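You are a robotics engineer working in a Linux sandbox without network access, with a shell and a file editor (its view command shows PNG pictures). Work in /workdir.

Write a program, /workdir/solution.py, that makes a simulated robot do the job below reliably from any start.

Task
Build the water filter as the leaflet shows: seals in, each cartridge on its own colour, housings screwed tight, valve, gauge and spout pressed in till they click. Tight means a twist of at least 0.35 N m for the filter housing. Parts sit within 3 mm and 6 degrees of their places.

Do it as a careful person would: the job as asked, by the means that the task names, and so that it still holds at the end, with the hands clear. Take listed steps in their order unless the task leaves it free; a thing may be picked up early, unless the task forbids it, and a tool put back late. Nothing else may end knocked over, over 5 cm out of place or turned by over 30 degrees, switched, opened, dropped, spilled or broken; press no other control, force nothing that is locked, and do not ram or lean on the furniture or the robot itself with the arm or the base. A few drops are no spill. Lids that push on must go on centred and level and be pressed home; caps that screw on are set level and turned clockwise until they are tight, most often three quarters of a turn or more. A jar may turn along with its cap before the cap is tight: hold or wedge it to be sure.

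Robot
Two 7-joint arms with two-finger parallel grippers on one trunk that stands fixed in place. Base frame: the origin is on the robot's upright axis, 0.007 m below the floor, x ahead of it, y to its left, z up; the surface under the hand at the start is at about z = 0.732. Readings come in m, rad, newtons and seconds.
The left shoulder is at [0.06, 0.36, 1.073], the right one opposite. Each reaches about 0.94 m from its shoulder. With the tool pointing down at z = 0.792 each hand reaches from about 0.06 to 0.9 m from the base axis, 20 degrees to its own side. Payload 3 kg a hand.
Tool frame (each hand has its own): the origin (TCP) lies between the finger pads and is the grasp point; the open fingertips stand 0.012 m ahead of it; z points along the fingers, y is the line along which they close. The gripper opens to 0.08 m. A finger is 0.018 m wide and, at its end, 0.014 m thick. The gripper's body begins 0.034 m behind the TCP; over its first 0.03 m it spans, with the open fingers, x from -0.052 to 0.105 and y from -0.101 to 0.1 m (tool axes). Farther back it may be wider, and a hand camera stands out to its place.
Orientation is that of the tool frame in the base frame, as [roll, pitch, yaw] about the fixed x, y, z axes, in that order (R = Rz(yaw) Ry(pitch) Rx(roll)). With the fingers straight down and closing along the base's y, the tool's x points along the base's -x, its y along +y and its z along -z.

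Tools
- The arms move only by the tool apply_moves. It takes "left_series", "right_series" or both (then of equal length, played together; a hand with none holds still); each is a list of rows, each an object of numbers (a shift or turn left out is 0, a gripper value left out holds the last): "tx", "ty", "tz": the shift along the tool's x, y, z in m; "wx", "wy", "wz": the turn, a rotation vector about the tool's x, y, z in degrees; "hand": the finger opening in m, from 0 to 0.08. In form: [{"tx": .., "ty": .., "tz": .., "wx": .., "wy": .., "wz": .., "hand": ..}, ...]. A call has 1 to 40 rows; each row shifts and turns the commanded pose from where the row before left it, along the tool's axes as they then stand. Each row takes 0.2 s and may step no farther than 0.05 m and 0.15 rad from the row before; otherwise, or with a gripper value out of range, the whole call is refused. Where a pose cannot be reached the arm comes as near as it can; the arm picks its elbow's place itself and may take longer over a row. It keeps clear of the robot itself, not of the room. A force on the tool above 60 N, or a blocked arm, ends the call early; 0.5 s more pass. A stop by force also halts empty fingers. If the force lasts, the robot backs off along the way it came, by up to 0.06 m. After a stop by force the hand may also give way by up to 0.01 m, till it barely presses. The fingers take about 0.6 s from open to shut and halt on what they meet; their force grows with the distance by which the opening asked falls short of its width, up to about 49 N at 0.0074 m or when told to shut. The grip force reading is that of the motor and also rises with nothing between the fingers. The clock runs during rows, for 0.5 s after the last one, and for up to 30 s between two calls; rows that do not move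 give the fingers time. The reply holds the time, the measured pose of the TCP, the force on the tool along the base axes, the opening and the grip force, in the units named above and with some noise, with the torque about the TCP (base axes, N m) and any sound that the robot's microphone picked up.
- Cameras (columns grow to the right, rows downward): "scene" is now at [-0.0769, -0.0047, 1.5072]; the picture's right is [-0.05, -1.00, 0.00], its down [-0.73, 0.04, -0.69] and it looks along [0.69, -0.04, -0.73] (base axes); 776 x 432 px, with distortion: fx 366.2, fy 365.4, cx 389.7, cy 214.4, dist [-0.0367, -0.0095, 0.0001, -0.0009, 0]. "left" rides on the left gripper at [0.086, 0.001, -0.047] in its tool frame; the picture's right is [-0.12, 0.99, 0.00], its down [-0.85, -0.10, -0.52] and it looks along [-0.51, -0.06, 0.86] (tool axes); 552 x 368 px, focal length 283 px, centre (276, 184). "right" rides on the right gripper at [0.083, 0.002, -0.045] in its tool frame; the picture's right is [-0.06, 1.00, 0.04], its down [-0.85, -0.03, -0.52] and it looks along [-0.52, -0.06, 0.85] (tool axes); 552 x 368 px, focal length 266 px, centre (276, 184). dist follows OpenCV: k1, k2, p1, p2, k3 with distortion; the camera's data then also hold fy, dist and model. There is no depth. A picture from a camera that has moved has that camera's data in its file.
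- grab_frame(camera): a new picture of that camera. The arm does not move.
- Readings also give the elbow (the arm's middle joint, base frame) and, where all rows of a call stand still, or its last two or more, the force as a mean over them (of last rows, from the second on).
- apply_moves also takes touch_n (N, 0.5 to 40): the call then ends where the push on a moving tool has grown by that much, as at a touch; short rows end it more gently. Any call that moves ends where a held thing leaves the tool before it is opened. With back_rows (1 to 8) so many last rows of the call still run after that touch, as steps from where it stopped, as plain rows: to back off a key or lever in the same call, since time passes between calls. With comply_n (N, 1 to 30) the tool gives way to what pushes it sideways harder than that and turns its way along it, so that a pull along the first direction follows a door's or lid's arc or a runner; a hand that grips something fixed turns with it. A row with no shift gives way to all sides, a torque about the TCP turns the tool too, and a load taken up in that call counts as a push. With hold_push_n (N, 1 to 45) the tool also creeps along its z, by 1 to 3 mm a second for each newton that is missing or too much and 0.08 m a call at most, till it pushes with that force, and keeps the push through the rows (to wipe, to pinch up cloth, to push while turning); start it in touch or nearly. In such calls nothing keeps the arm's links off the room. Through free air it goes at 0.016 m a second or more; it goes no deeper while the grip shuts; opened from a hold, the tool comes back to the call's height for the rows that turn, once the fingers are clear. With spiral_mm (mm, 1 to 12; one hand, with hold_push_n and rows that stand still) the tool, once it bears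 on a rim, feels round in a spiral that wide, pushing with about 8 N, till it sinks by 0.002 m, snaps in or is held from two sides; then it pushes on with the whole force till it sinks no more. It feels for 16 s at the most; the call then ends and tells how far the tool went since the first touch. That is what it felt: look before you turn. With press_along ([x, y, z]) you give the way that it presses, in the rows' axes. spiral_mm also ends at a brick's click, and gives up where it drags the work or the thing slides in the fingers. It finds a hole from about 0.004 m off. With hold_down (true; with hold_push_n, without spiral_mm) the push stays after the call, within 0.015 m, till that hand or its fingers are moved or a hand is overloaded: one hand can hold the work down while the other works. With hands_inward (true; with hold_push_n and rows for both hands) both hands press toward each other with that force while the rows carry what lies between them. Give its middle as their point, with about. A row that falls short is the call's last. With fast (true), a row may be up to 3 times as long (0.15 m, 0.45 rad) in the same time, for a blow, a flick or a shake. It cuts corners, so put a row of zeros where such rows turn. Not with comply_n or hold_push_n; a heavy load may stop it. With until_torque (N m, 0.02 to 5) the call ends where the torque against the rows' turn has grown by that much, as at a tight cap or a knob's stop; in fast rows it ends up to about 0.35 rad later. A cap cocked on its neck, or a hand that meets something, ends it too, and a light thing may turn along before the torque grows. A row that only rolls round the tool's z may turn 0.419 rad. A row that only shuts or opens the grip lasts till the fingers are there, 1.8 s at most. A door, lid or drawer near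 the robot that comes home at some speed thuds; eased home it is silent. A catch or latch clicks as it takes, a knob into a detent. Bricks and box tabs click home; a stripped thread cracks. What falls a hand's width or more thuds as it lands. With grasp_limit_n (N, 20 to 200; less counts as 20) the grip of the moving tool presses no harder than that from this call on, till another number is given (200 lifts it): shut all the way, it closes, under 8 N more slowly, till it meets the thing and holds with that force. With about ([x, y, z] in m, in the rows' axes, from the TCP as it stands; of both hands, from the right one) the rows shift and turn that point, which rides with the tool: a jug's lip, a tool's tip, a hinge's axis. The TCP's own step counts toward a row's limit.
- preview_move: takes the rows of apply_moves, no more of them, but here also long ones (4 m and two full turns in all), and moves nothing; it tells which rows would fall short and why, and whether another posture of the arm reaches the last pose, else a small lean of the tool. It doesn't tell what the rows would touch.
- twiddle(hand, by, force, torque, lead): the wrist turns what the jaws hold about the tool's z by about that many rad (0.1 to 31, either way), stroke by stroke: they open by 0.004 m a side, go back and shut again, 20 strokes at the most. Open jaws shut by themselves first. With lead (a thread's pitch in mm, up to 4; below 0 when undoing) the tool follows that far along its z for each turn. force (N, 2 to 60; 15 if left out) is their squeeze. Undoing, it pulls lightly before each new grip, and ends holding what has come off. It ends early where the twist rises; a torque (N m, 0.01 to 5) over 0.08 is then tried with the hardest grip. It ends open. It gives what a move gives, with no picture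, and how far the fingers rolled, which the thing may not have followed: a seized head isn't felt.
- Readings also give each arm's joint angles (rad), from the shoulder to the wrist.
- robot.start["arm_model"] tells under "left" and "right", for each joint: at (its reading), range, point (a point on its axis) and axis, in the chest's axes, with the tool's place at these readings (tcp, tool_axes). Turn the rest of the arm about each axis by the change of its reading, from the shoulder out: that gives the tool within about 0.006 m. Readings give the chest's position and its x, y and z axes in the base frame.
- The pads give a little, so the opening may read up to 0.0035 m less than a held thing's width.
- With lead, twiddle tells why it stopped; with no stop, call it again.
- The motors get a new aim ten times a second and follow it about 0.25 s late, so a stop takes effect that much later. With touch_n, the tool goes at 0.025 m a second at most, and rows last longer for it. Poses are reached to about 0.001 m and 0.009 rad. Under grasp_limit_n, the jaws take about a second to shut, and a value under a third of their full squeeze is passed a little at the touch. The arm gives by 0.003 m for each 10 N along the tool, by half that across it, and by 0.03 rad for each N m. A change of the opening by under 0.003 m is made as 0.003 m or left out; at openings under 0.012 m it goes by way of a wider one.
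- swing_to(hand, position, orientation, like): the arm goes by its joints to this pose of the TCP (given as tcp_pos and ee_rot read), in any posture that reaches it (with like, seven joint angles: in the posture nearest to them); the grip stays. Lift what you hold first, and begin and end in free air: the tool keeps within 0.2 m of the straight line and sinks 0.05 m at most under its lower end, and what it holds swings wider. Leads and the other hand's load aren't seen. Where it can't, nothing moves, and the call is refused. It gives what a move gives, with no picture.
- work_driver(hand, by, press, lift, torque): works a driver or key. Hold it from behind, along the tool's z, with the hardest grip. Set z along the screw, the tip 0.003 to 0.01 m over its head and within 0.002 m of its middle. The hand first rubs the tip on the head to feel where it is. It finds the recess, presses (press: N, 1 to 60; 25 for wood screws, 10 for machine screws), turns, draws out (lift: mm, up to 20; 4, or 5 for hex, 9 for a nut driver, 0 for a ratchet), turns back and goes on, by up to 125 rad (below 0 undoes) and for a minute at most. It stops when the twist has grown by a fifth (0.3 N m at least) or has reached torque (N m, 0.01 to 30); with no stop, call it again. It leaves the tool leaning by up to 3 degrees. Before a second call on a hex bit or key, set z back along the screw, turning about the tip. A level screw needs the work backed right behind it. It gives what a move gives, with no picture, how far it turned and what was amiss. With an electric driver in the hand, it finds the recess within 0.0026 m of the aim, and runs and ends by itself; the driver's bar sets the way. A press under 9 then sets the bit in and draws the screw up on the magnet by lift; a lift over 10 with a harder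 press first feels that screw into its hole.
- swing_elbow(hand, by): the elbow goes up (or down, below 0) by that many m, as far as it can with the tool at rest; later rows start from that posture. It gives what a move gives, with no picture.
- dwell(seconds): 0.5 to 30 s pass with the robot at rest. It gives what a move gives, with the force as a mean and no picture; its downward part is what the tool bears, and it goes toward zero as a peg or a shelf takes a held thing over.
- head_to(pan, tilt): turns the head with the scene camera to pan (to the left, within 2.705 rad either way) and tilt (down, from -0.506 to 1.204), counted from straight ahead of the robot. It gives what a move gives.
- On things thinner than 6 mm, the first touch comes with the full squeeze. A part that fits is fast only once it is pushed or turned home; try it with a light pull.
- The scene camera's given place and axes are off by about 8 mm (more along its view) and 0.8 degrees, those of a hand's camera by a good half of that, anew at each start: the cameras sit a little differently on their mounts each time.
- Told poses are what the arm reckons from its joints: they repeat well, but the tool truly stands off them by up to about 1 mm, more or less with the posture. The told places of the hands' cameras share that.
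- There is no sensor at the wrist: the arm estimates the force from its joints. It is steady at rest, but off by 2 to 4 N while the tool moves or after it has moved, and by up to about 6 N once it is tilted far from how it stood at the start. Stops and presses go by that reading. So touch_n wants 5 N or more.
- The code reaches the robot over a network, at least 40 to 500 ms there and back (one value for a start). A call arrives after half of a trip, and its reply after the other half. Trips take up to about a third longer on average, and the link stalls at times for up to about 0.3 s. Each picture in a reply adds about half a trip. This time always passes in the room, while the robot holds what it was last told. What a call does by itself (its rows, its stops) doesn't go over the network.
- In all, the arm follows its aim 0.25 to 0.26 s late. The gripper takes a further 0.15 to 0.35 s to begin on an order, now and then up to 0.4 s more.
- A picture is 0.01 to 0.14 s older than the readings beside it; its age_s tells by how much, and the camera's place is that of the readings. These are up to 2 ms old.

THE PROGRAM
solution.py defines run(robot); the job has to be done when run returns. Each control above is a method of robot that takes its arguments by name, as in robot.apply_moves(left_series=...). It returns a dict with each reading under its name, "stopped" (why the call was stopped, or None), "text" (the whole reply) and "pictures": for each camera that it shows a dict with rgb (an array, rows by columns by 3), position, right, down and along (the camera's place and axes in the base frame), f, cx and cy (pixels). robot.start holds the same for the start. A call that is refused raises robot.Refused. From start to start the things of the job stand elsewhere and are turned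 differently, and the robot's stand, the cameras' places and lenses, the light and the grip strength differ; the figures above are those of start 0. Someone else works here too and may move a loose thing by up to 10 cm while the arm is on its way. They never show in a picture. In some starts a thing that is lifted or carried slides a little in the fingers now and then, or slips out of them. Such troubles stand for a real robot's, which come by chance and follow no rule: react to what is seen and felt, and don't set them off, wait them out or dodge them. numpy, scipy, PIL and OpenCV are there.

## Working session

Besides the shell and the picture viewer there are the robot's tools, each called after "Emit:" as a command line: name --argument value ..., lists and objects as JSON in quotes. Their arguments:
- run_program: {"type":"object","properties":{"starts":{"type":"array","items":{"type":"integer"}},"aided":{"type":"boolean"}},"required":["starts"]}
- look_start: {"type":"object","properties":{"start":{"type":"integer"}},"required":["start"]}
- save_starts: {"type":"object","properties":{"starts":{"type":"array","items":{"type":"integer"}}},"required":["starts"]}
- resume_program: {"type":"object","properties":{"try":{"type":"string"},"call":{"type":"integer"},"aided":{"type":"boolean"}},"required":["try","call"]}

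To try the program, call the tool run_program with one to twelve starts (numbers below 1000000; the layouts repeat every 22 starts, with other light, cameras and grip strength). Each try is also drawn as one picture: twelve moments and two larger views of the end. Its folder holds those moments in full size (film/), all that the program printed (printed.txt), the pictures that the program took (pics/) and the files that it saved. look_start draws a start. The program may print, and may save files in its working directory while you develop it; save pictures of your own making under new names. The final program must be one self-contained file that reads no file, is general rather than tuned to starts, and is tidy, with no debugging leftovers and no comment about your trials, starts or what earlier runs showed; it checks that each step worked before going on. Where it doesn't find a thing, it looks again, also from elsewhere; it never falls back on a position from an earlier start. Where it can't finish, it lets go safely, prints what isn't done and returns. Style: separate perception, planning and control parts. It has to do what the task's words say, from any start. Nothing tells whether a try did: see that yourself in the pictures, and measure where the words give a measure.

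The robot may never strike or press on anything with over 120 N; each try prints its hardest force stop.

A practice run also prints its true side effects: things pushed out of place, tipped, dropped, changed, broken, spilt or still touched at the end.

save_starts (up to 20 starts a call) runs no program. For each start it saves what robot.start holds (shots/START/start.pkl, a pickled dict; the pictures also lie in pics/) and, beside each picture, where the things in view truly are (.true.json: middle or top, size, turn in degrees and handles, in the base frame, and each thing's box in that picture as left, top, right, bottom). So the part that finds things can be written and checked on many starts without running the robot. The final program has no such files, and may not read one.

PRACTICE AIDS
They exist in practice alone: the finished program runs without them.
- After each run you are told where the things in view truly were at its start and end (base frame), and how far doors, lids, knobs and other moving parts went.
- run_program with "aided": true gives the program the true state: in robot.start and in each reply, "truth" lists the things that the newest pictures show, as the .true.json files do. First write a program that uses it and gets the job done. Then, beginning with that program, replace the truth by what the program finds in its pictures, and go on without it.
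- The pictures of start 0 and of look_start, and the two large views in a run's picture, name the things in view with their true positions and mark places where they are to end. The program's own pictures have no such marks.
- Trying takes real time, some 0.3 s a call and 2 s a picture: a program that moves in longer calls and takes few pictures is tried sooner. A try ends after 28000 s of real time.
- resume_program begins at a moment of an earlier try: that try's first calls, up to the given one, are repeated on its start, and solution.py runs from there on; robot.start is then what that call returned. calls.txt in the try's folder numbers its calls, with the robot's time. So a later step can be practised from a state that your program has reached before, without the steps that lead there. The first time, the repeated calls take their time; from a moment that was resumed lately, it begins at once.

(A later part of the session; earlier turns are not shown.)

```bash
cd /workdir && ls && wc -l src/*.py dev/*.py
```

```text
data
dev
pics
runs
shots
solution.py
src
start0
   303 src/a_geom.py
   127 src/b_models.py
   234 src/c_things.py
    58 src/f_world.py
   304 src/g_views.py
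   172 src/h_search.py
   227 src/m_planning.py
   172 src/n_moves.py
   125 src/t_rig.py
   219 src/u_scout.py
   314 src/v_skills.py
     5 dev/build.py
    10 dev/c0.py
    27 dev/c1.py
    12 dev/c2.py
    20 dev/fake.py
    28 dev/hooks.py
    24 dev/kin0.py
    17 dev/l0.py
    12 dev/layouts.py
    11 dev/lg.py
     4 dev/load.py
    18 dev/m2.py
    17 dev/m_base.py
    10 dev/m_hand.py
    36 dev/m_parts.py
    93 dev/meas.py
    10 dev/mont.py
     8 dev/p1.py
    18 dev/p2.py
    16 dev/p3.py
    26 dev/p4.py
    12 dev/pp.py
    23 dev/q1.py
     8 dev/q2.py
     7 dev/q3.py
    30 dev/replay.py
    13 dev/show.py
     4 dev/show_survey.py
     9 dev/t_ik.py
     8 dev/t_k.py
     9 dev/t_route.py
     4 dev/t_s.py
    27 dev/vis.py
    22 dev/worlds.py
    19 dev/x_dither.py
     1 dev/x_keep.py
    56 dev/x_rec.py
     9 dev/x_short.py
    25 dev/x_survey.py
   101 dev/xlib.py
  3064 total
```

```bash
cd /workdir && cat src/a_geom.py src/b_models.py src/c_things.py src/f_world.py
```

```text
"""Builds the water filter: seals, cartridges, housings, then valve, gauge and spout.

The file has five parts: geometry, models, perception, planning and control.
Lengths are in metres and angles in radians. A pose is a 4 x 4 matrix; most helpers also take stacks of them.
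"""
import heapq
import itertools
from dataclasses import dataclass, field, replace
from functools import cache, cached_property

import cv2
import numpy as np
from scipy import ndimage
from scipy.spatial import Delaunay
from scipy.spatial.transform import Rotation

# ======================================================================================
# Geometry
# ======================================================================================

EX, EY, EZ = np.eye(3)
MM = 0.001
DEG = np.pi / 180
HANDS = ("left", "right")


def mm(*values):
    return np.array(values, float) * MM


def norm(v):
    return np.sqrt(np.einsum("...i,...i", v, v))


def unit(v):
    v = np.asarray(v, float)
    return v / np.maximum(norm(v), 1e-12)[..., None]


def wrap(angle):
    return (angle + np.pi) % (2 * np.pi) - np.pi


def circle(count):
    return np.arange(count) * 2 * np.pi / count


def other(hand):
    return HANDS[1 - HANDS.index(hand)]


def rotation(vector):
    vector = np.array(vector, float)
    return Rotation.from_rotvec(vector.reshape(-1, 3)).as_matrix().reshape(vector.shape + (3,))


def rotvec(matrix):
    return Rotation.from_matrix(np.array(matrix)).as_rotvec()


def about(axis, angles):
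    """Rotation matrices about one unit axis."""
    cross = np.cross(np.eye(3), axis)
    angles = np.asarray(angles, float)[..., None, None]
    return np.eye(3) + np.sin(angles) * cross + (1 - np.cos(angles)) * (cross @ cross)


def pose(position=(0, 0, 0), axes=np.eye(3)):
    position = np.asarray(position, float)
    result = np.zeros(np.broadcast_shapes(position.shape[:-1], axes.shape[:-2]) + (4, 4))
    result[..., :3, :3], result[..., :3, 3], result[..., 3, 3] = axes, position, 1
    return result


def pose_from_axes(position, axes):
    """A pose from a position and three roughly orthogonal unit axes."""
    return pose(position, Rotation.from_matrix(np.transpose(axes)).as_matrix())


def turned(axis, angles):
    return pose(axes=about(axis, angles))


def flat_pose(x, y, z, yaw=0.0):
    return pose(np.stack(np.broadcast_arrays(x, y, z), -1), about(EZ, yaw))


def shifted(frame, offset):
    return pose(offset) @ frame


def raised(frame, height):
    return shifted(frame, height * EZ)


def backed(tool, distance):
    """The tool's pose drawn back along its fingers."""
    return tool @ pose(-distance * EZ)


def place(frame):
    return frame[..., :3, 3]


def inverse(frame):
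    axes = np.swapaxes(frame[..., :3, :3], -1, -2)
    return pose(-np.einsum("...ij,...j->...i", axes, place(frame)), axes)


def apply(frame, points):
    """Points carried by a pose; a stack of poses gives one set of points for each."""
    moved = np.asarray(points) @ np.swapaxes(frame[..., :3, :3], -1, -2)
    return moved + (place(frame) if frame.ndim == 2 else place(frame)[..., None, :])


def axes_along(z):
    """Right-handed axes with the given z."""
    z = unit(z)
    x = unit(np.cross(np.where(np.abs(z[..., 1:2]) < 0.9, EY, EX), z))
    return np.stack([x, np.cross(z, x), z], -1)


def heading(angle):
    return np.stack([np.cos(angle), np.sin(angle), np.zeros_like(angle)], -1)


def bearing(vector):
    return np.arctan2(vector[..., 1], vector[..., 0])


def angle_between(a, b):
    return np.arccos(np.clip(np.einsum("...i,...i", unit(a), unit(b)), -1, 1))


def angle_about(axis, u, v):
    """The turn about the axis that brings u over v."""
    return np.arctan2(np.cross(u, v) @ axis, np.einsum("...i,...i", u, v) - (u @ axis) * (v @ axis))


def blend(a, b, share):
    """The poses that lie the given shares of the way from a to b."""
    share = np.asarray(share, float)[..., None]
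    axes = rotation(share * rotvec(b[:3, :3] @ a[:3, :3].T)) @ a[:3, :3]
    return pose(place(a) + share * (place(b) - place(a)), axes)


def gap(a, b):
    """Distance and angle between two poses."""
    return norm(place(a) - place(b)), norm(rotvec(np.swapaxes(a[..., :3, :3], -1, -2) @ b[..., :3, :3]))


def slab(origin, direction, half):
    """Ray parameters at which rays enter and leave the space between -half and half."""
    direction = np.where(np.abs(direction) < 1e-12, 1e-12, direction)
    a, b = (-half - origin) / direction, (half - origin) / direction
    return np.minimum(a, b), np.maximum(a, b)


def pipe(origin, direction, radius):
    """Ray parameters at which rays enter and leave an endless cylinder round z."""
    a = np.maximum((direction[..., :2] ** 2).sum(-1), 1e-12)
    b = (origin[..., :2] * direction[..., :2]).sum(-1)
    root = b * b - a * ((origin[..., :2] ** 2).sum(-1) - radius ** 2)
    span = np.sqrt(np.maximum(root, 0))
    return np.where(root > 0, (-b - span) / a, np.inf), np.where(root > 0, (-b + span) / a, -np.inf)


def spread(half, spacing):
    """Evenly spaced values from -half to half."""
    return np.linspace(-half, half, int(np.ceil(2 * half / spacing - 1e-9)) + 1)


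def centres(half, step):
    """Middles of the equal pieces, about a step long, into which -half .. half is cut."""
    count = max(1, int(2 * half / step))
    return ((np.arange(count) + 0.5) / count * 2 - 1) * half


class Solid:
    """A simple body with its own frame and a colour's name. Balls are rows of x, y, z and radius."""

    def __init__(self, frame, colour):
        self.frame, self.local, self.colour = frame, inverse(frame), colour

    def first_hit(self, origin, direction):
        """Ray parameter of the first hit, or infinity."""
        return self.hit(apply(self.local, origin), direction @ self.local[:3, :3].T)

    def distance(self, points):
        return self.local_distance(apply(self.local, points))

    def lowest(self, frame):
        up, height = (frame @ self.frame)[2, :3], (frame @ self.frame)[2, 3]
        return height - self.extent(up)

    def contour(self, eye, step):
        """Points and tangents of the edges and outlines that may show from the eye."""
        points, tangents = self.local_contour(apply(self.local, eye), step)
        return apply(self.frame, points), tangents @ self.frame[:3, :3].T

    def balls(self):
        """Balls that roughly fill the body."""
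        points, radius = self.local_balls()
        return np.column_stack([apply(self.frame, points), np.full(len(points), radius)])


class Cylinder(Solid):
    def __init__(self, start, end, radius, colour, bore=0.0, rims=(-1, 1)):
        start, end = np.asarray(start, float), np.asarray(end, float)
        super().__init__(pose((start + end) / 2, axes_along(end - start)), colour)
        self.half, self.radius, self.bore, self.rims = norm(end - start) / 2, radius, bore, rims

    def hit(self, origin, direction):
        near, far = pipe(origin, direction, self.radius)
        low, high = slab(origin[..., 2], direction[..., 2], self.half)
        near, far = np.maximum(np.maximum(near, low), 0), np.minimum(far, high)
        if self.bore:
            enter, leave = pipe(origin, direction, self.bore)
            near = np.where((enter <= near) & (near < leave), leave, near)
        return np.where(near < far, near, np.inf)

    def extent(self, direction):
        return self.half * abs(direction[2]) + self.radius * norm(direction[:2])

    def local_distance(self, points):
        out = np.hypot(points[..., 0], points[..., 1])
        radial = np.maximum(out - self.radius, self.bore - out) if self.bore else out - self.radius
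        axial = np.abs(points[..., 2]) - self.half
        return np.hypot(np.maximum(radial, 0), np.maximum(axial, 0)) + np.minimum(np.maximum(radial, axial), 0)

    def local_contour(self, eye, step):
        points, tangents = [np.zeros((0, 3))], [np.zeros((0, 3))]
        for radius, side in itertools.product(filter(None, (self.radius, self.bore)), self.rims):
            angles = circle(max(8, int(2 * np.pi * radius / step)))
            points.append(radius * heading(angles) + side * self.half * EZ)
            tangents.append(heading(angles + np.pi / 2))
        out = np.hypot(eye[0], eye[1])
        for side in (-1, 1) if out > self.radius else ():
            edge = self.radius * heading(bearing(eye) + side * np.arccos(self.radius / out))
            points.append(edge + centres(self.half, step)[:, None] * EZ)
            tangents.append(np.tile(EZ, (len(points[-1]), 1)))
        return np.vstack(points), np.vstack(tangents)

    def local_balls(self):
        radius = min(self.radius, max(self.half, 4 * MM))
        ring = (self.radius - radius) * heading(circle(8 if self.radius > radius else 1))
        heights = spread(max(self.half - 0.6 * radius, 0), max(radius, 10 * MM))
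        return (ring + heights[:, None, None] * EZ).reshape(-1, 3), radius


class Box(Solid):
    def __init__(self, low, high, colour, frame=np.eye(4)):
        low, high = np.asarray(low, float), np.asarray(high, float)
        super().__init__(frame @ pose((low + high) / 2), colour)
        self.half = np.abs(high - low) / 2

    def hit(self, origin, direction):
        near, far = slab(origin, direction, self.half)
        near, far = np.maximum(near.max(-1), 0), far.min(-1)
        return np.where(near < far, near, np.inf)

    def extent(self, direction):
        return self.half @ np.abs(direction)

    def local_distance(self, points):
        out = np.abs(points) - self.half
        return norm(np.maximum(out, 0)) + np.minimum(out.max(-1), 0)

    def local_contour(self, eye, step):
        points, tangents = [], []
        for axis, a, b in itertools.product(range(3), (-1, 1), (-1, 1)):
            along, first, second = np.roll(np.eye(3), -axis, axis=0)
            points.append((a * first + b * second) * self.half + centres(self.half[axis], step)[:, None] * along)
            tangents.append(np.tile(along, (len(points[-1]), 1)))
        return np.vstack(points), np.vstack(tangents)

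    def local_balls(self):
        radius = self.half.min()
        lines = [spread(half - radius, max(2 * radius, 10 * MM, half / 5)) for half in self.half]
        return np.array(list(itertools.product(*lines))), radius


def carried(frame, balls):
    """Balls carried by a pose or a stack of poses."""
    points = apply(frame, balls[..., :3])
    return np.concatenate([points, np.broadcast_to(balls[..., 3:], points.shape[:-1] + (1,))], -1)


def ball_gap(a, b):
    """Least gap between two sets of balls; either may be a stack of sets."""
    square = (a[..., :3] ** 2).sum(-1)[..., None] + (b[..., :3] ** 2).sum(-1)[..., None, :]
    square -= 2 * a[..., :3] @ np.swapaxes(b[..., :3], -1, -2)
    return (np.sqrt(np.maximum(square, 0)) - a[..., 3:] - b[..., None, :, 3]).min((-1, -2))


def hidden_by_balls(eye, points, balls):
    """Tells for each point whether a ball lies between it and the eye (one eye, or one for each point)."""
    ray = points - eye
    length = norm(ray)[..., None]
    to_ball = balls[:, :3] - np.asarray(eye)[..., None, :]
    along = np.clip((to_ball @ ray[..., None])[..., 0] / length, 0, length)
    return ((to_ball ** 2).sum(-1) - 2 * along * (to_ball @ ray[..., None])[..., 0] / length + along ** 2
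            < balls[:, 3] ** 2).any(-1)


# ======================================================================================
# Models: the robot
# ======================================================================================

MAX_OPENING = 80 * MM


def ball_grid(xs, ys, zs, radius):
    return mm(*[(x, y, z, radius) for x in xs for y in ys for z in zs])


# In the tool's frame; the finger's y counts outward from the face of its pad.
FINGER_BALLS = np.vstack([ball_grid((-6.5, 6.5), (2.5, 11.5), (9.5, -3.5), 2.5), ball_grid((-2, 2), (7,), (4,), 7),
                          ball_grid((-3, 3), (13,), (-11,), 7), ball_grid((-3, 3), (17,), (-20, -28), 8)])
CAMERA_BALLS = mm((93, 0, -66, 25), (68, 0, -79, 11), (50, 0, -87, 11))
PALM_BALLS = np.vstack([ball_grid((-9, 9), np.linspace(-92, 92, 11), (-46,), 13),
                        ball_grid((0,), np.linspace(-80, 80, 7), (-68, -93), 26),
                        ball_grid((-42,), (-6, 6), (-55, -73), 14), ball_grid((-22, 22), (-22, 22), (-124,), 20),
                        ball_grid((0,), (-70, 70), (-133,), 27), ball_grid((0,), (0,), (-100,), 34),
                        ball_grid((0,), (0,), (-150, -180, -210, -240), 52)])
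TRUNK_BALLS = np.vstack([ball_grid((0,), (-120, 120), (700, 850, 1000), 170), ball_grid((-50,), (0,), (1250, 1450), 150)])


def finger_balls(opening):
    """Both fingers' balls in the tool's frame, for one opening or an array of them."""
    one = FINGER_BALLS + np.asarray(opening)[..., None, None] * np.array([0, 0.5, 0, 0])
    return np.concatenate([one, one * (1, -1, 1, 1)], -2)


def hand_balls(opening):
    fingers = finger_balls(opening)
    rigid = np.vstack([PALM_BALLS, CAMERA_BALLS])
    return np.concatenate([fingers, np.broadcast_to(rigid, fingers.shape[:-2] + rigid.shape)], -2)


class Arm:
    """Kinematics of one arm, as a product of turns about its joints' axes."""

    SWIVELS = np.array([0, 4, -4, 10, -10, 18, -18, 28, -28, 40, -40, 55, -55, 75, -75, 100, -100, 135, -135, 180]) * DEG
    LEVERS = np.array([0.75, 0.75, 0.5, 0.55, 0.25, 0.25, 0.12])
    STRAIGHT_ELBOW = 0.47

    def __init__(self, start, hand):
        model = start["arm_model"][hand]
        chest = pose_from_axes(start["chest position"], start["chest axes"])
        self.zero, self.limits = np.array(model["at"]), np.array(model["range"])
        self.points, self.axes = apply(chest, model["point"]), unit(np.array(model["axis"]) @ chest[:3, :3].T)
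        self.zero_tool = chest @ pose_from_axes(model["tcp"], model["tool_axes"])
        self.shoulder, elbow, wrist = self.points[[1, 3, 5]]
        forearm = self.axes[4] * np.sign(self.axes[4] @ (wrist - elbow))
        upper = self.points[2] - self.shoulder
        self.links = [(1, self.shoulder + share * upper, 0.085) for share in (0, 0.3, 0.6)]
        self.links += [(2, self.shoulder + 0.85 * upper, 0.075)]
        self.links += [(2, elbow + side * self.axes[3], 0.075) for side in (-0.055, 0.055)]
        self.links += [(3, wrist - back * forearm, 0.072) for back in (0.33, 0.28, 0.22)]
        self.links += [(4, wrist - back * forearm + side * self.axes[5], radius)
                       for back, radius in ((0.16, 0.045), (0.11, 0.04), (0.06, 0.04), (0, 0.06)) for side in (-0.075, 0.075)]
        self.links += [(5, wrist, 0.062)]

    def frames(self, joints):
        """How each link has moved from the model's posture."""
        frame, result = np.eye(4), []
        for axis, point, angle in zip(self.axes, self.points, np.moveaxis(joints - self.zero, -1, 0)):
            axes = about(axis, angle)
            frame = frame @ pose(point - axes @ point, axes)
            result.append(frame)
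        return result

    def tool(self, joints):
< truncated lines 375-409 >
        swivel = angle_about(axes[2], axes[3],
                             (about(axes[1], -lift) @ about(axes[0], -pan) @ (inner @ axes[3])[..., None])[..., 0])
        result[(slice(None),) + index] = np.stack(np.broadcast_arrays(pan, lift, swivel, *outer), -1)
        middle = self.limits.mean(1)
        result = middle + wrap(result + self.zero - middle)
        return np.moveaxis(result, 2, 0).reshape(len(tools), -1, 7)

    def inner_pair(self, upper_arm):
        return self.turn_pair(0, np.broadcast_to(self.axes[2], upper_arm.shape), upper_arm)

    def strain(self, joints):
        """How awkward postures are; infinite at the joints' limits and for a straight arm."""
        room = np.minimum(joints - self.limits[:, 0], self.limits[:, 1] - joints)
        room[..., 3] = np.minimum(room[..., 3], joints[..., 3] - self.STRAIGHT_ELBOW)
        cost = 0.2 * joints[..., 0] ** 2 + 0.25 * joints[..., 2] ** 2 + 0.12 * joints[..., 4] ** 2
        cost += 12 * (np.maximum(0.5 - room, 0) ** 2).sum(-1)
        return np.where(room.min(-1) > 0.14, cost, np.inf)

    def travel(self, a, b):
        """About how far the arm's farthest point goes between two postures."""
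        return norm((a - b) * self.LEVERS)


# ======================================================================================
# Models: the things
# ======================================================================================

DOWN = np.diag([-1.0, 1.0, -1.0, 1.0])

# Red, green and blue as multiples of the table's.
PALETTE = {"table": (1, 1, 1), "white": (2.1, 2.05, 2.1), "black": (0.35, 0.35, 0.35), "blue": (0.55, 0.85, 1.55),
           "red": (1.4, 0.6, 0.6), "orange": (1.7, 1.0, 0.5), "wood": (1.5, 1.15, 0.88), "brass": (1.35, 1.05, 0.55),
           "paper": (1.8, 1.75, 1.75), "clear": (1, 1, 1), "metal": (1, 1, 1)}
COLOURS, TONES = list(PALETTE), np.array(list(PALETTE.values()))


def post(z0, z1, radius, colour, x=0, y=0, bore=0, rims=(-1, 1)):
    """An upright cylinder, given in millimetres."""
    return Cylinder(mm(x, y, z0), mm(x, y, z1), radius * MM, colour, bore * MM, rims)


def lying(tilt, height, roll=0.0):
    """The pose of a thing that lies with its axis tipped towards +x and its origin at the given height."""
    return pose(height * EZ) @ turned(EY, tilt) @ turned(EZ, roll)


@dataclass(eq=False)
class Grasp:
    frame: np.ndarray
    width: float
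    opening: float
    cost: float = 0.0

    @property
    def tilt(self):
        return angle_between(self.frame[:3, 2], -EZ)

    @property
    def release(self):
        """The opening at which the fingers just let go."""
        return min(self.width + 8 * MM, 2.05 * self.width, MAX_OPENING)


def grasps_at(point, width, turns, tilts, short=0.0, cost=0.0, play=9, lean=0):
    """Grasps whose fingers close level round a point; in millimetres and degrees.

    At no turn they close along y. A tilt takes the hand away from the thing's z axis, and it stays short of that axis.
    A lean turns all of this about x.
    """
    centre = pose(mm(*point)) @ turned(EX, lean * DEG)
    return [Grasp(centre @ turned(EZ, turn * DEG) @ pose(np.sign(tilt) * short * MM * EX) @ turned(EY, tilt * DEG) @ DOWN,
                  width * MM, min((width + 2 * play) * MM, MAX_OPENING), cost + 0.3 * abs(tilt * DEG))
            for turn, tilt in itertools.product(turns, tilts)]


def both_ways(*values):
    return sorted({sign * value for value in values for sign in (-1, 1)})


def wall_grasps():
    """Pinches on a seal's wall, with the lowest corner of the fingers level with its underside."""
    result = []
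    for side, tilt in itertools.product((-1, 1), np.array(both_ways(0, 12, 24, 36)) * DEG):
        corner = 7 * np.tanh(tilt / (15 * DEG))
        height = 0.8 + (9 - abs(corner)) * abs(np.sin(tilt))
        frame = pose(mm(0, side * 25.5, height)) @ turned(EY, tilt) @ DOWN @ pose(mm(corner, 0, -12))
        result.append(Grasp(frame, 6 * MM, 16 * MM, 4 * tilt ** 2))
    return result


@dataclass(eq=False)
class Kind:
    """What a thing looks like, how it may rest on the table and how it may be held. Its origin is at its foot."""
    name: str
    solids: list
    rests: list
    holds: list = field(default_factory=list)
    round: bool = False
    usual: int = 2
    bulk: list = field(default_factory=list)

    def __post_init__(self):
        self.rests = [shifted(rest, -apply(rest, self.middle) * (1, 1, 0)) for rest in self.rests]

    @cached_property
    def balls(self):
        return np.vstack([solid.balls() for solid in self.solids])

    @cached_property
    def middle(self):
        return (self.balls[:, :3].min(0) + self.balls[:, :3].max(0)) / 2

    @cached_property
    def corners(self):
        points, radii = self.balls[:, :3], self.balls[:, 3:]
        return np.array(list(itertools.product(*zip((points - radii).min(0), (points + radii).max(0)))))

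    @cached_property
    def reach(self):
        return (norm(self.balls[:, :3] - self.middle) + 1.5 * self.balls[:, 3]).max()

    @cached_property
    def grain(self):
        """How finely it has to be searched for."""
        return max(2.5 * MM, self.reach / 28)

    def distance(self, points):
        return np.min([solid.distance(points) for solid in self.solids + self.bulk], axis=0)

    def lowest(self, frame):
        """The height of its lowest point."""
        return min(solid.lowest(frame) for solid in self.solids)

    def room(self, balls):
        return (self.distance(balls[..., :3]) - balls[..., 3]).min(-1)

    @cached_property
    def grasps(self):
        """The holds at which nothing but the pads touches the thing."""
        return [grasp for grasp in self.holds
                if self.room(carried(grasp.frame, finger_balls(grasp.width + 3 * MM))) > -1.2 * MM
                and self.room(carried(grasp.frame, np.vstack([PALM_BALLS, CAMERA_BALLS]))) > 3 * MM]

    def spins(self, frame, count=72):
        """All poses that mean the same for this kind."""
        return frame @ turned(EZ, circle(count if self.round else 1))


SOCKETS = {"black": mm(0, 22, 0), "white": mm(-86, 22, 0), "orange": mm(86, 22, 0)}
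PORTS = {"valve": mm(-115, -44, 0), "gauge": mm(-43, -44, 0), "spout": mm(115, -44, 0)}
SOCKET_FLOOR, COLLAR_TOP, PORT_TOP, PORT_FLOOR = mm(28, 41, 44, 27)
THREAD_START, THREAD_END, THREAD_PITCH = mm(38, 32, 3)
REST_TOP, SEAL_HEIGHT, HOUSING_HEIGHT = mm(14, 4, 128)


def base_solids():
    solids = [Box(mm(-135, -64, 3), mm(135, 64, 25), "white")]
    for colour, (x, y, _) in SOCKETS.items():
        solids += [post(25, 41, 36, "white", x / MM, y / MM, bore=29.3, rims=(1,)), post(25, 47, 6, colour, x / MM, y / MM)]
    return solids + [post(25, 43, 10.5, colour, x / MM, y / MM, bore=5)
                     for colour, (x, y, _) in zip(("blue", "black", "metal"), PORTS.values())]


def spout_solids():
    bend = [mm(30 - 30 * np.cos(angle), 0, 121.5 + 30 * np.sin(angle)) for angle in np.linspace(0, np.pi, 9)]
    line = [mm(0, 0, 48), *bend, mm(60, 0, 113)]
    return ([post(0, 18, 4.75, "metal"), post(18, 48, 9, "metal")]
            + [Cylinder(a, b, 4.5 * MM, "metal", rims=()) for a, b in zip(line, line[1:])])


ALL_ROUND = range(0, 360, 30)
ANY_TILT = both_ways(0, 10, 20, 30, 42, 54, 66, 78, 90)
STEEP_TILT = both_ways(42, 54, 66, 78, 90, 105, 120)

BASE = Kind("base", base_solids(), [np.eye(4)],
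            [grasp for x in (0, -86, 86) for grasp in
             grasps_at((x, 22, 44), 72, range(0, 360, 15), both_ways(0, 12, 24, 36), cost=abs(x) / 100)])
SEAL = Kind("seal", [post(0, 4, 28.5, "red", bore=22.5)], [pose(REST_TOP * EZ), np.eye(4)], wall_grasps(), round=True)
CARTRIDGES = {colour: Kind(f"{colour} cartridge", [post(0, 100, 19.5, colour, bore=7)], [np.eye(4), lying(np.pi / 2, 19.5 * MM)],
                           grasps_at((0, 0, 86), 39, (0,), ANY_TILT, play=12)
                           + grasps_at((0, 0, 92), 39, (0,), STEEP_TILT, short=9, cost=0.8)
                           + grasps_at((0, 0, 60), 39, (0,), STEEP_TILT, cost=0.3, play=12), round=True, usual=1)
              for colour in SOCKETS}
HOUSING = Kind("housing", [post(108, 126.5, 28.3, "blue"), post(126.5, 128, 26.5, "blue", rims=()),
                           post(12, 15, 28.7, "blue", bore=27.5), post(0, 108, 28.5, "clear", rims=(-1,))],
               [lying(np.pi / 2, 28.7 * MM), np.eye(4), lying(np.pi, HOUSING_HEIGHT)],
               grasps_at((0, 0, 119), 58, (0,), ANY_TILT, short=2, play=11)
               + [grasp for height in (95, 70) for grasp in
                  grasps_at((0, 0, height), 57.4, (0,), STEEP_TILT, short=6, cost=0.2, play=11)], round=True)
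VALVE = Kind("valve", [post(0, 18, 4.75, "white"), post(18, 45, 9, "white"), Box(mm(-16, -3.5, 46), mm(7, 3.5, 53), "blue"),
                       Cylinder(mm(-24, 0, 35), mm(-7, 0, 35), 5.5 * MM, "white", rims=(-1,))],
             [lying(np.pi / 2, 9 * MM, side * np.pi / 2) for side in (-1, 1)] + [lying(np.pi / 2, 9 * MM)],
             grasps_at((0, 0, 36), 18, (0, 180), ANY_TILT) + grasps_at((0, 0, 36), 18, (0, 180), STEEP_TILT, short=6.5, cost=0.2)
             + grasps_at((-7.5, 0, 36), 33, (90, 270), ANY_TILT, cost=0.2, play=7)
             + grasps_at((-7.5, 0, 36), 33, (90, 270), STEEP_TILT, short=6.5, cost=0.3, play=7)
             + grasps_at((0, 0, 6), 9.5, (0, 90, 180, 270), both_ways(78, 90, 105, 120, 135), short=6.5, cost=0.8, play=7))
GAUGE = Kind("gauge", [post(25, 43, 17, "black"), post(43, 43.5, 15.3, "white", rims=(1,)), post(0, 18, 4.75, "brass"),
                       post(18, 25, 7.6, "brass")],
             [lying(66 * DEG, 4.3 * MM), lying(np.pi / 2, 17 * MM), lying(np.pi, 43.5 * MM)],
             grasps_at((0, 0, 36), 34, (0,), ANY_TILT + both_ways(105, 120))
             + grasps_at((0, 0, 35), 34, (0,), STEEP_TILT, short=6, cost=0.4, play=6)
             + grasps_at((0, -22, 34), 18.5, (0, 180), both_ways(0, 15, 30), short=6, cost=1, play=7, lean=90), round=True)
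SPOUT = Kind("spout", spout_solids(), [lying(np.pi / 2, 8 * MM, side * np.pi / 2) for side in (-1, 1)],
             grasps_at((0, 0, 127), 9, (0, 180), both_ways(0, 15, 30, 45))
             + grasps_at((0, 0, 112), 9, ALL_ROUND, STEEP_TILT, cost=0.4)
             + grasps_at((0, 0, 36), 18, ALL_ROUND, STEEP_TILT, short=7, cost=0.4))
BLOCK = Kind("block", [Box(mm(-22, -100, 4), mm(22, 100, 22), "wood"), Box(mm(-30, -100, 0), mm(30, 100, 4), "wood")], [np.eye(4)])
SPOUT_IN_BLOCK = pose(mm(0, 70, 4)) @ turned(EY, 3 * DEG)
REST = Kind("rest", [Box(mm(-125, -12.5, 0), mm(125, 12.5, 14), "wood")], [np.eye(4)])
BOARD = pose(mm(0, -96, 1)) @ turned(EX, -29.5 * DEG)
LEAFLET = Kind("leaflet", [Box(mm(-210, 0, 0), mm(210, 2, 303), "paper", BOARD),
                           Box(mm(-210, -94, 0), mm(210, 96, 2), "paper")], [np.eye(4)],
               bulk=[Box(mm(-140, -30, 0), mm(140, 0, 240), "paper", pose(mm(0, 96, 0)) @ turned(EX, 10 * DEG))])
UNSEEN = Kind("space not yet seen", [Box((0.22, -0.9, 0), (1.4, 0.9, 0.29), "clear")], [np.eye(4)])


@dataclass(eq=False)
class Thing:
    kind: Kind
    pose: np.ndarray

    @property
    def middle(self):
        return apply(self.pose, self.kind.middle)

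    def overlaps(self, thing):
        if thing.kind is self.kind and norm(thing.middle - self.middle) < 0.65 * self.kind.reach:
            return True
        balls = carried(inverse(thing.pose) @ self.pose, self.kind.balls)
        return np.mean(thing.kind.distance(balls[:, :3]) < np.maximum(balls[:, 3] - 8 * MM, 0.5 * MM)) > 0.12


@dataclass(eq=False)
class Seat:
    """Where a part belongs on the base.

    The heights are those of its foot: at the end, where it comes to rest by itself, where it enters, and where it is clear.
    """
    name: str
    kind: Kind
    spot: np.ndarray
    home: float
    loose: float
    mouth: float
    clear: float

    def frame(self, base, height):
        return base.pose @ pose(self.spot + height * EZ)


FITTINGS = (VALVE, GAUGE, SPOUT)
SEATS = ([Seat(f"seal at the {colour} spigot", SEAL, spot, *mm(28, 41.5, 43, 100)) for colour, spot in SOCKETS.items()]
         + [Seat(f"{colour} cartridge", CARTRIDGES[colour], spot, *mm(28, 28, 50, 135)) for colour, spot in SOCKETS.items()]
         + [Seat(f"housing over the {colour} cartridge", HOUSING, spot, *mm(32, 38, 41, 150)) for colour, spot in SOCKETS.items()]
         + [Seat(kind.name, kind, PORTS[kind.name], *mm(27, 29.5, 44, 100)) for kind in FITTINGS])


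class World:
    """What is known of the table and the things on it."""

    def __init__(self, table):
        self.table, self.things, self.clutter, self.extent = table, [], None, None
        self.mounted = {}

    def all_of(self, *kinds):
        return [thing for thing in self.things if thing.kind in kinds]

    @property
    def base(self):
        return self.all_of(BASE)[0]

    def mount(self, thing):
        """From now on the thing goes wherever the base goes."""
        self.mounted[thing] = inverse(self.base.pose) @ thing.pose

    def follow_base(self):
        for thing, frame in self.mounted.items():
            thing.pose = self.base.pose @ frame

    def mark_extent(self):
        """Notes the area between the things as a part of the table that is surely there."""
        self.extent = Delaunay([thing.middle[:2] for thing in self.things])

    def on_table(self, points):
        return self.extent.find_simplex(points[..., :2]) >= 0

    def ground_distance(self, points, table=True):
        """Distance from the low things that have no model, and from the table."""
        height = points[..., 2] - self.table
        distance = height if table else np.full(height.shape, np.inf)
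        return distance if self.clutter is None else np.minimum(distance, self.clutter.distance(points, height))

    def visible(self, points, eyes, balls, slack):
        """Tells for each point whether nothing known hides it from its eye; slack is the depth to which it may lie in a body."""
        depth, _ = cast(self.things, eyes, points - eyes)
        return (depth > 1 - slack / norm(points - eyes)) & ~hidden_by_balls(eyes, points, balls)


def cast(things, eyes, rays):
    """For each ray the parameter at which it meets the first opaque solid, and the number of that solid's colour."""
    eyes, along = np.broadcast_to(eyes, rays.shape), unit(rays)
    depth, colour = np.full(len(rays), np.inf), np.zeros(len(rays), int)
    for thing in things:
        offset = thing.middle - eyes
        near = np.nonzero((offset * offset).sum(1) - (offset * along).sum(1) ** 2 < thing.kind.reach ** 2)[0]
        local = inverse(thing.pose)
        origin, ray = apply(local, eyes[near]), rays[near] @ local[:3, :3].T
        for solid in thing.kind.solids if len(near) else ():
            if solid.colour != "clear":
                hit = solid.first_hit(origin, ray)
                first = hit < depth[near]
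                depth[near[first]], colour[near[first]] = hit[first], COLOURS.index(solid.colour)
    return depth, colour
```

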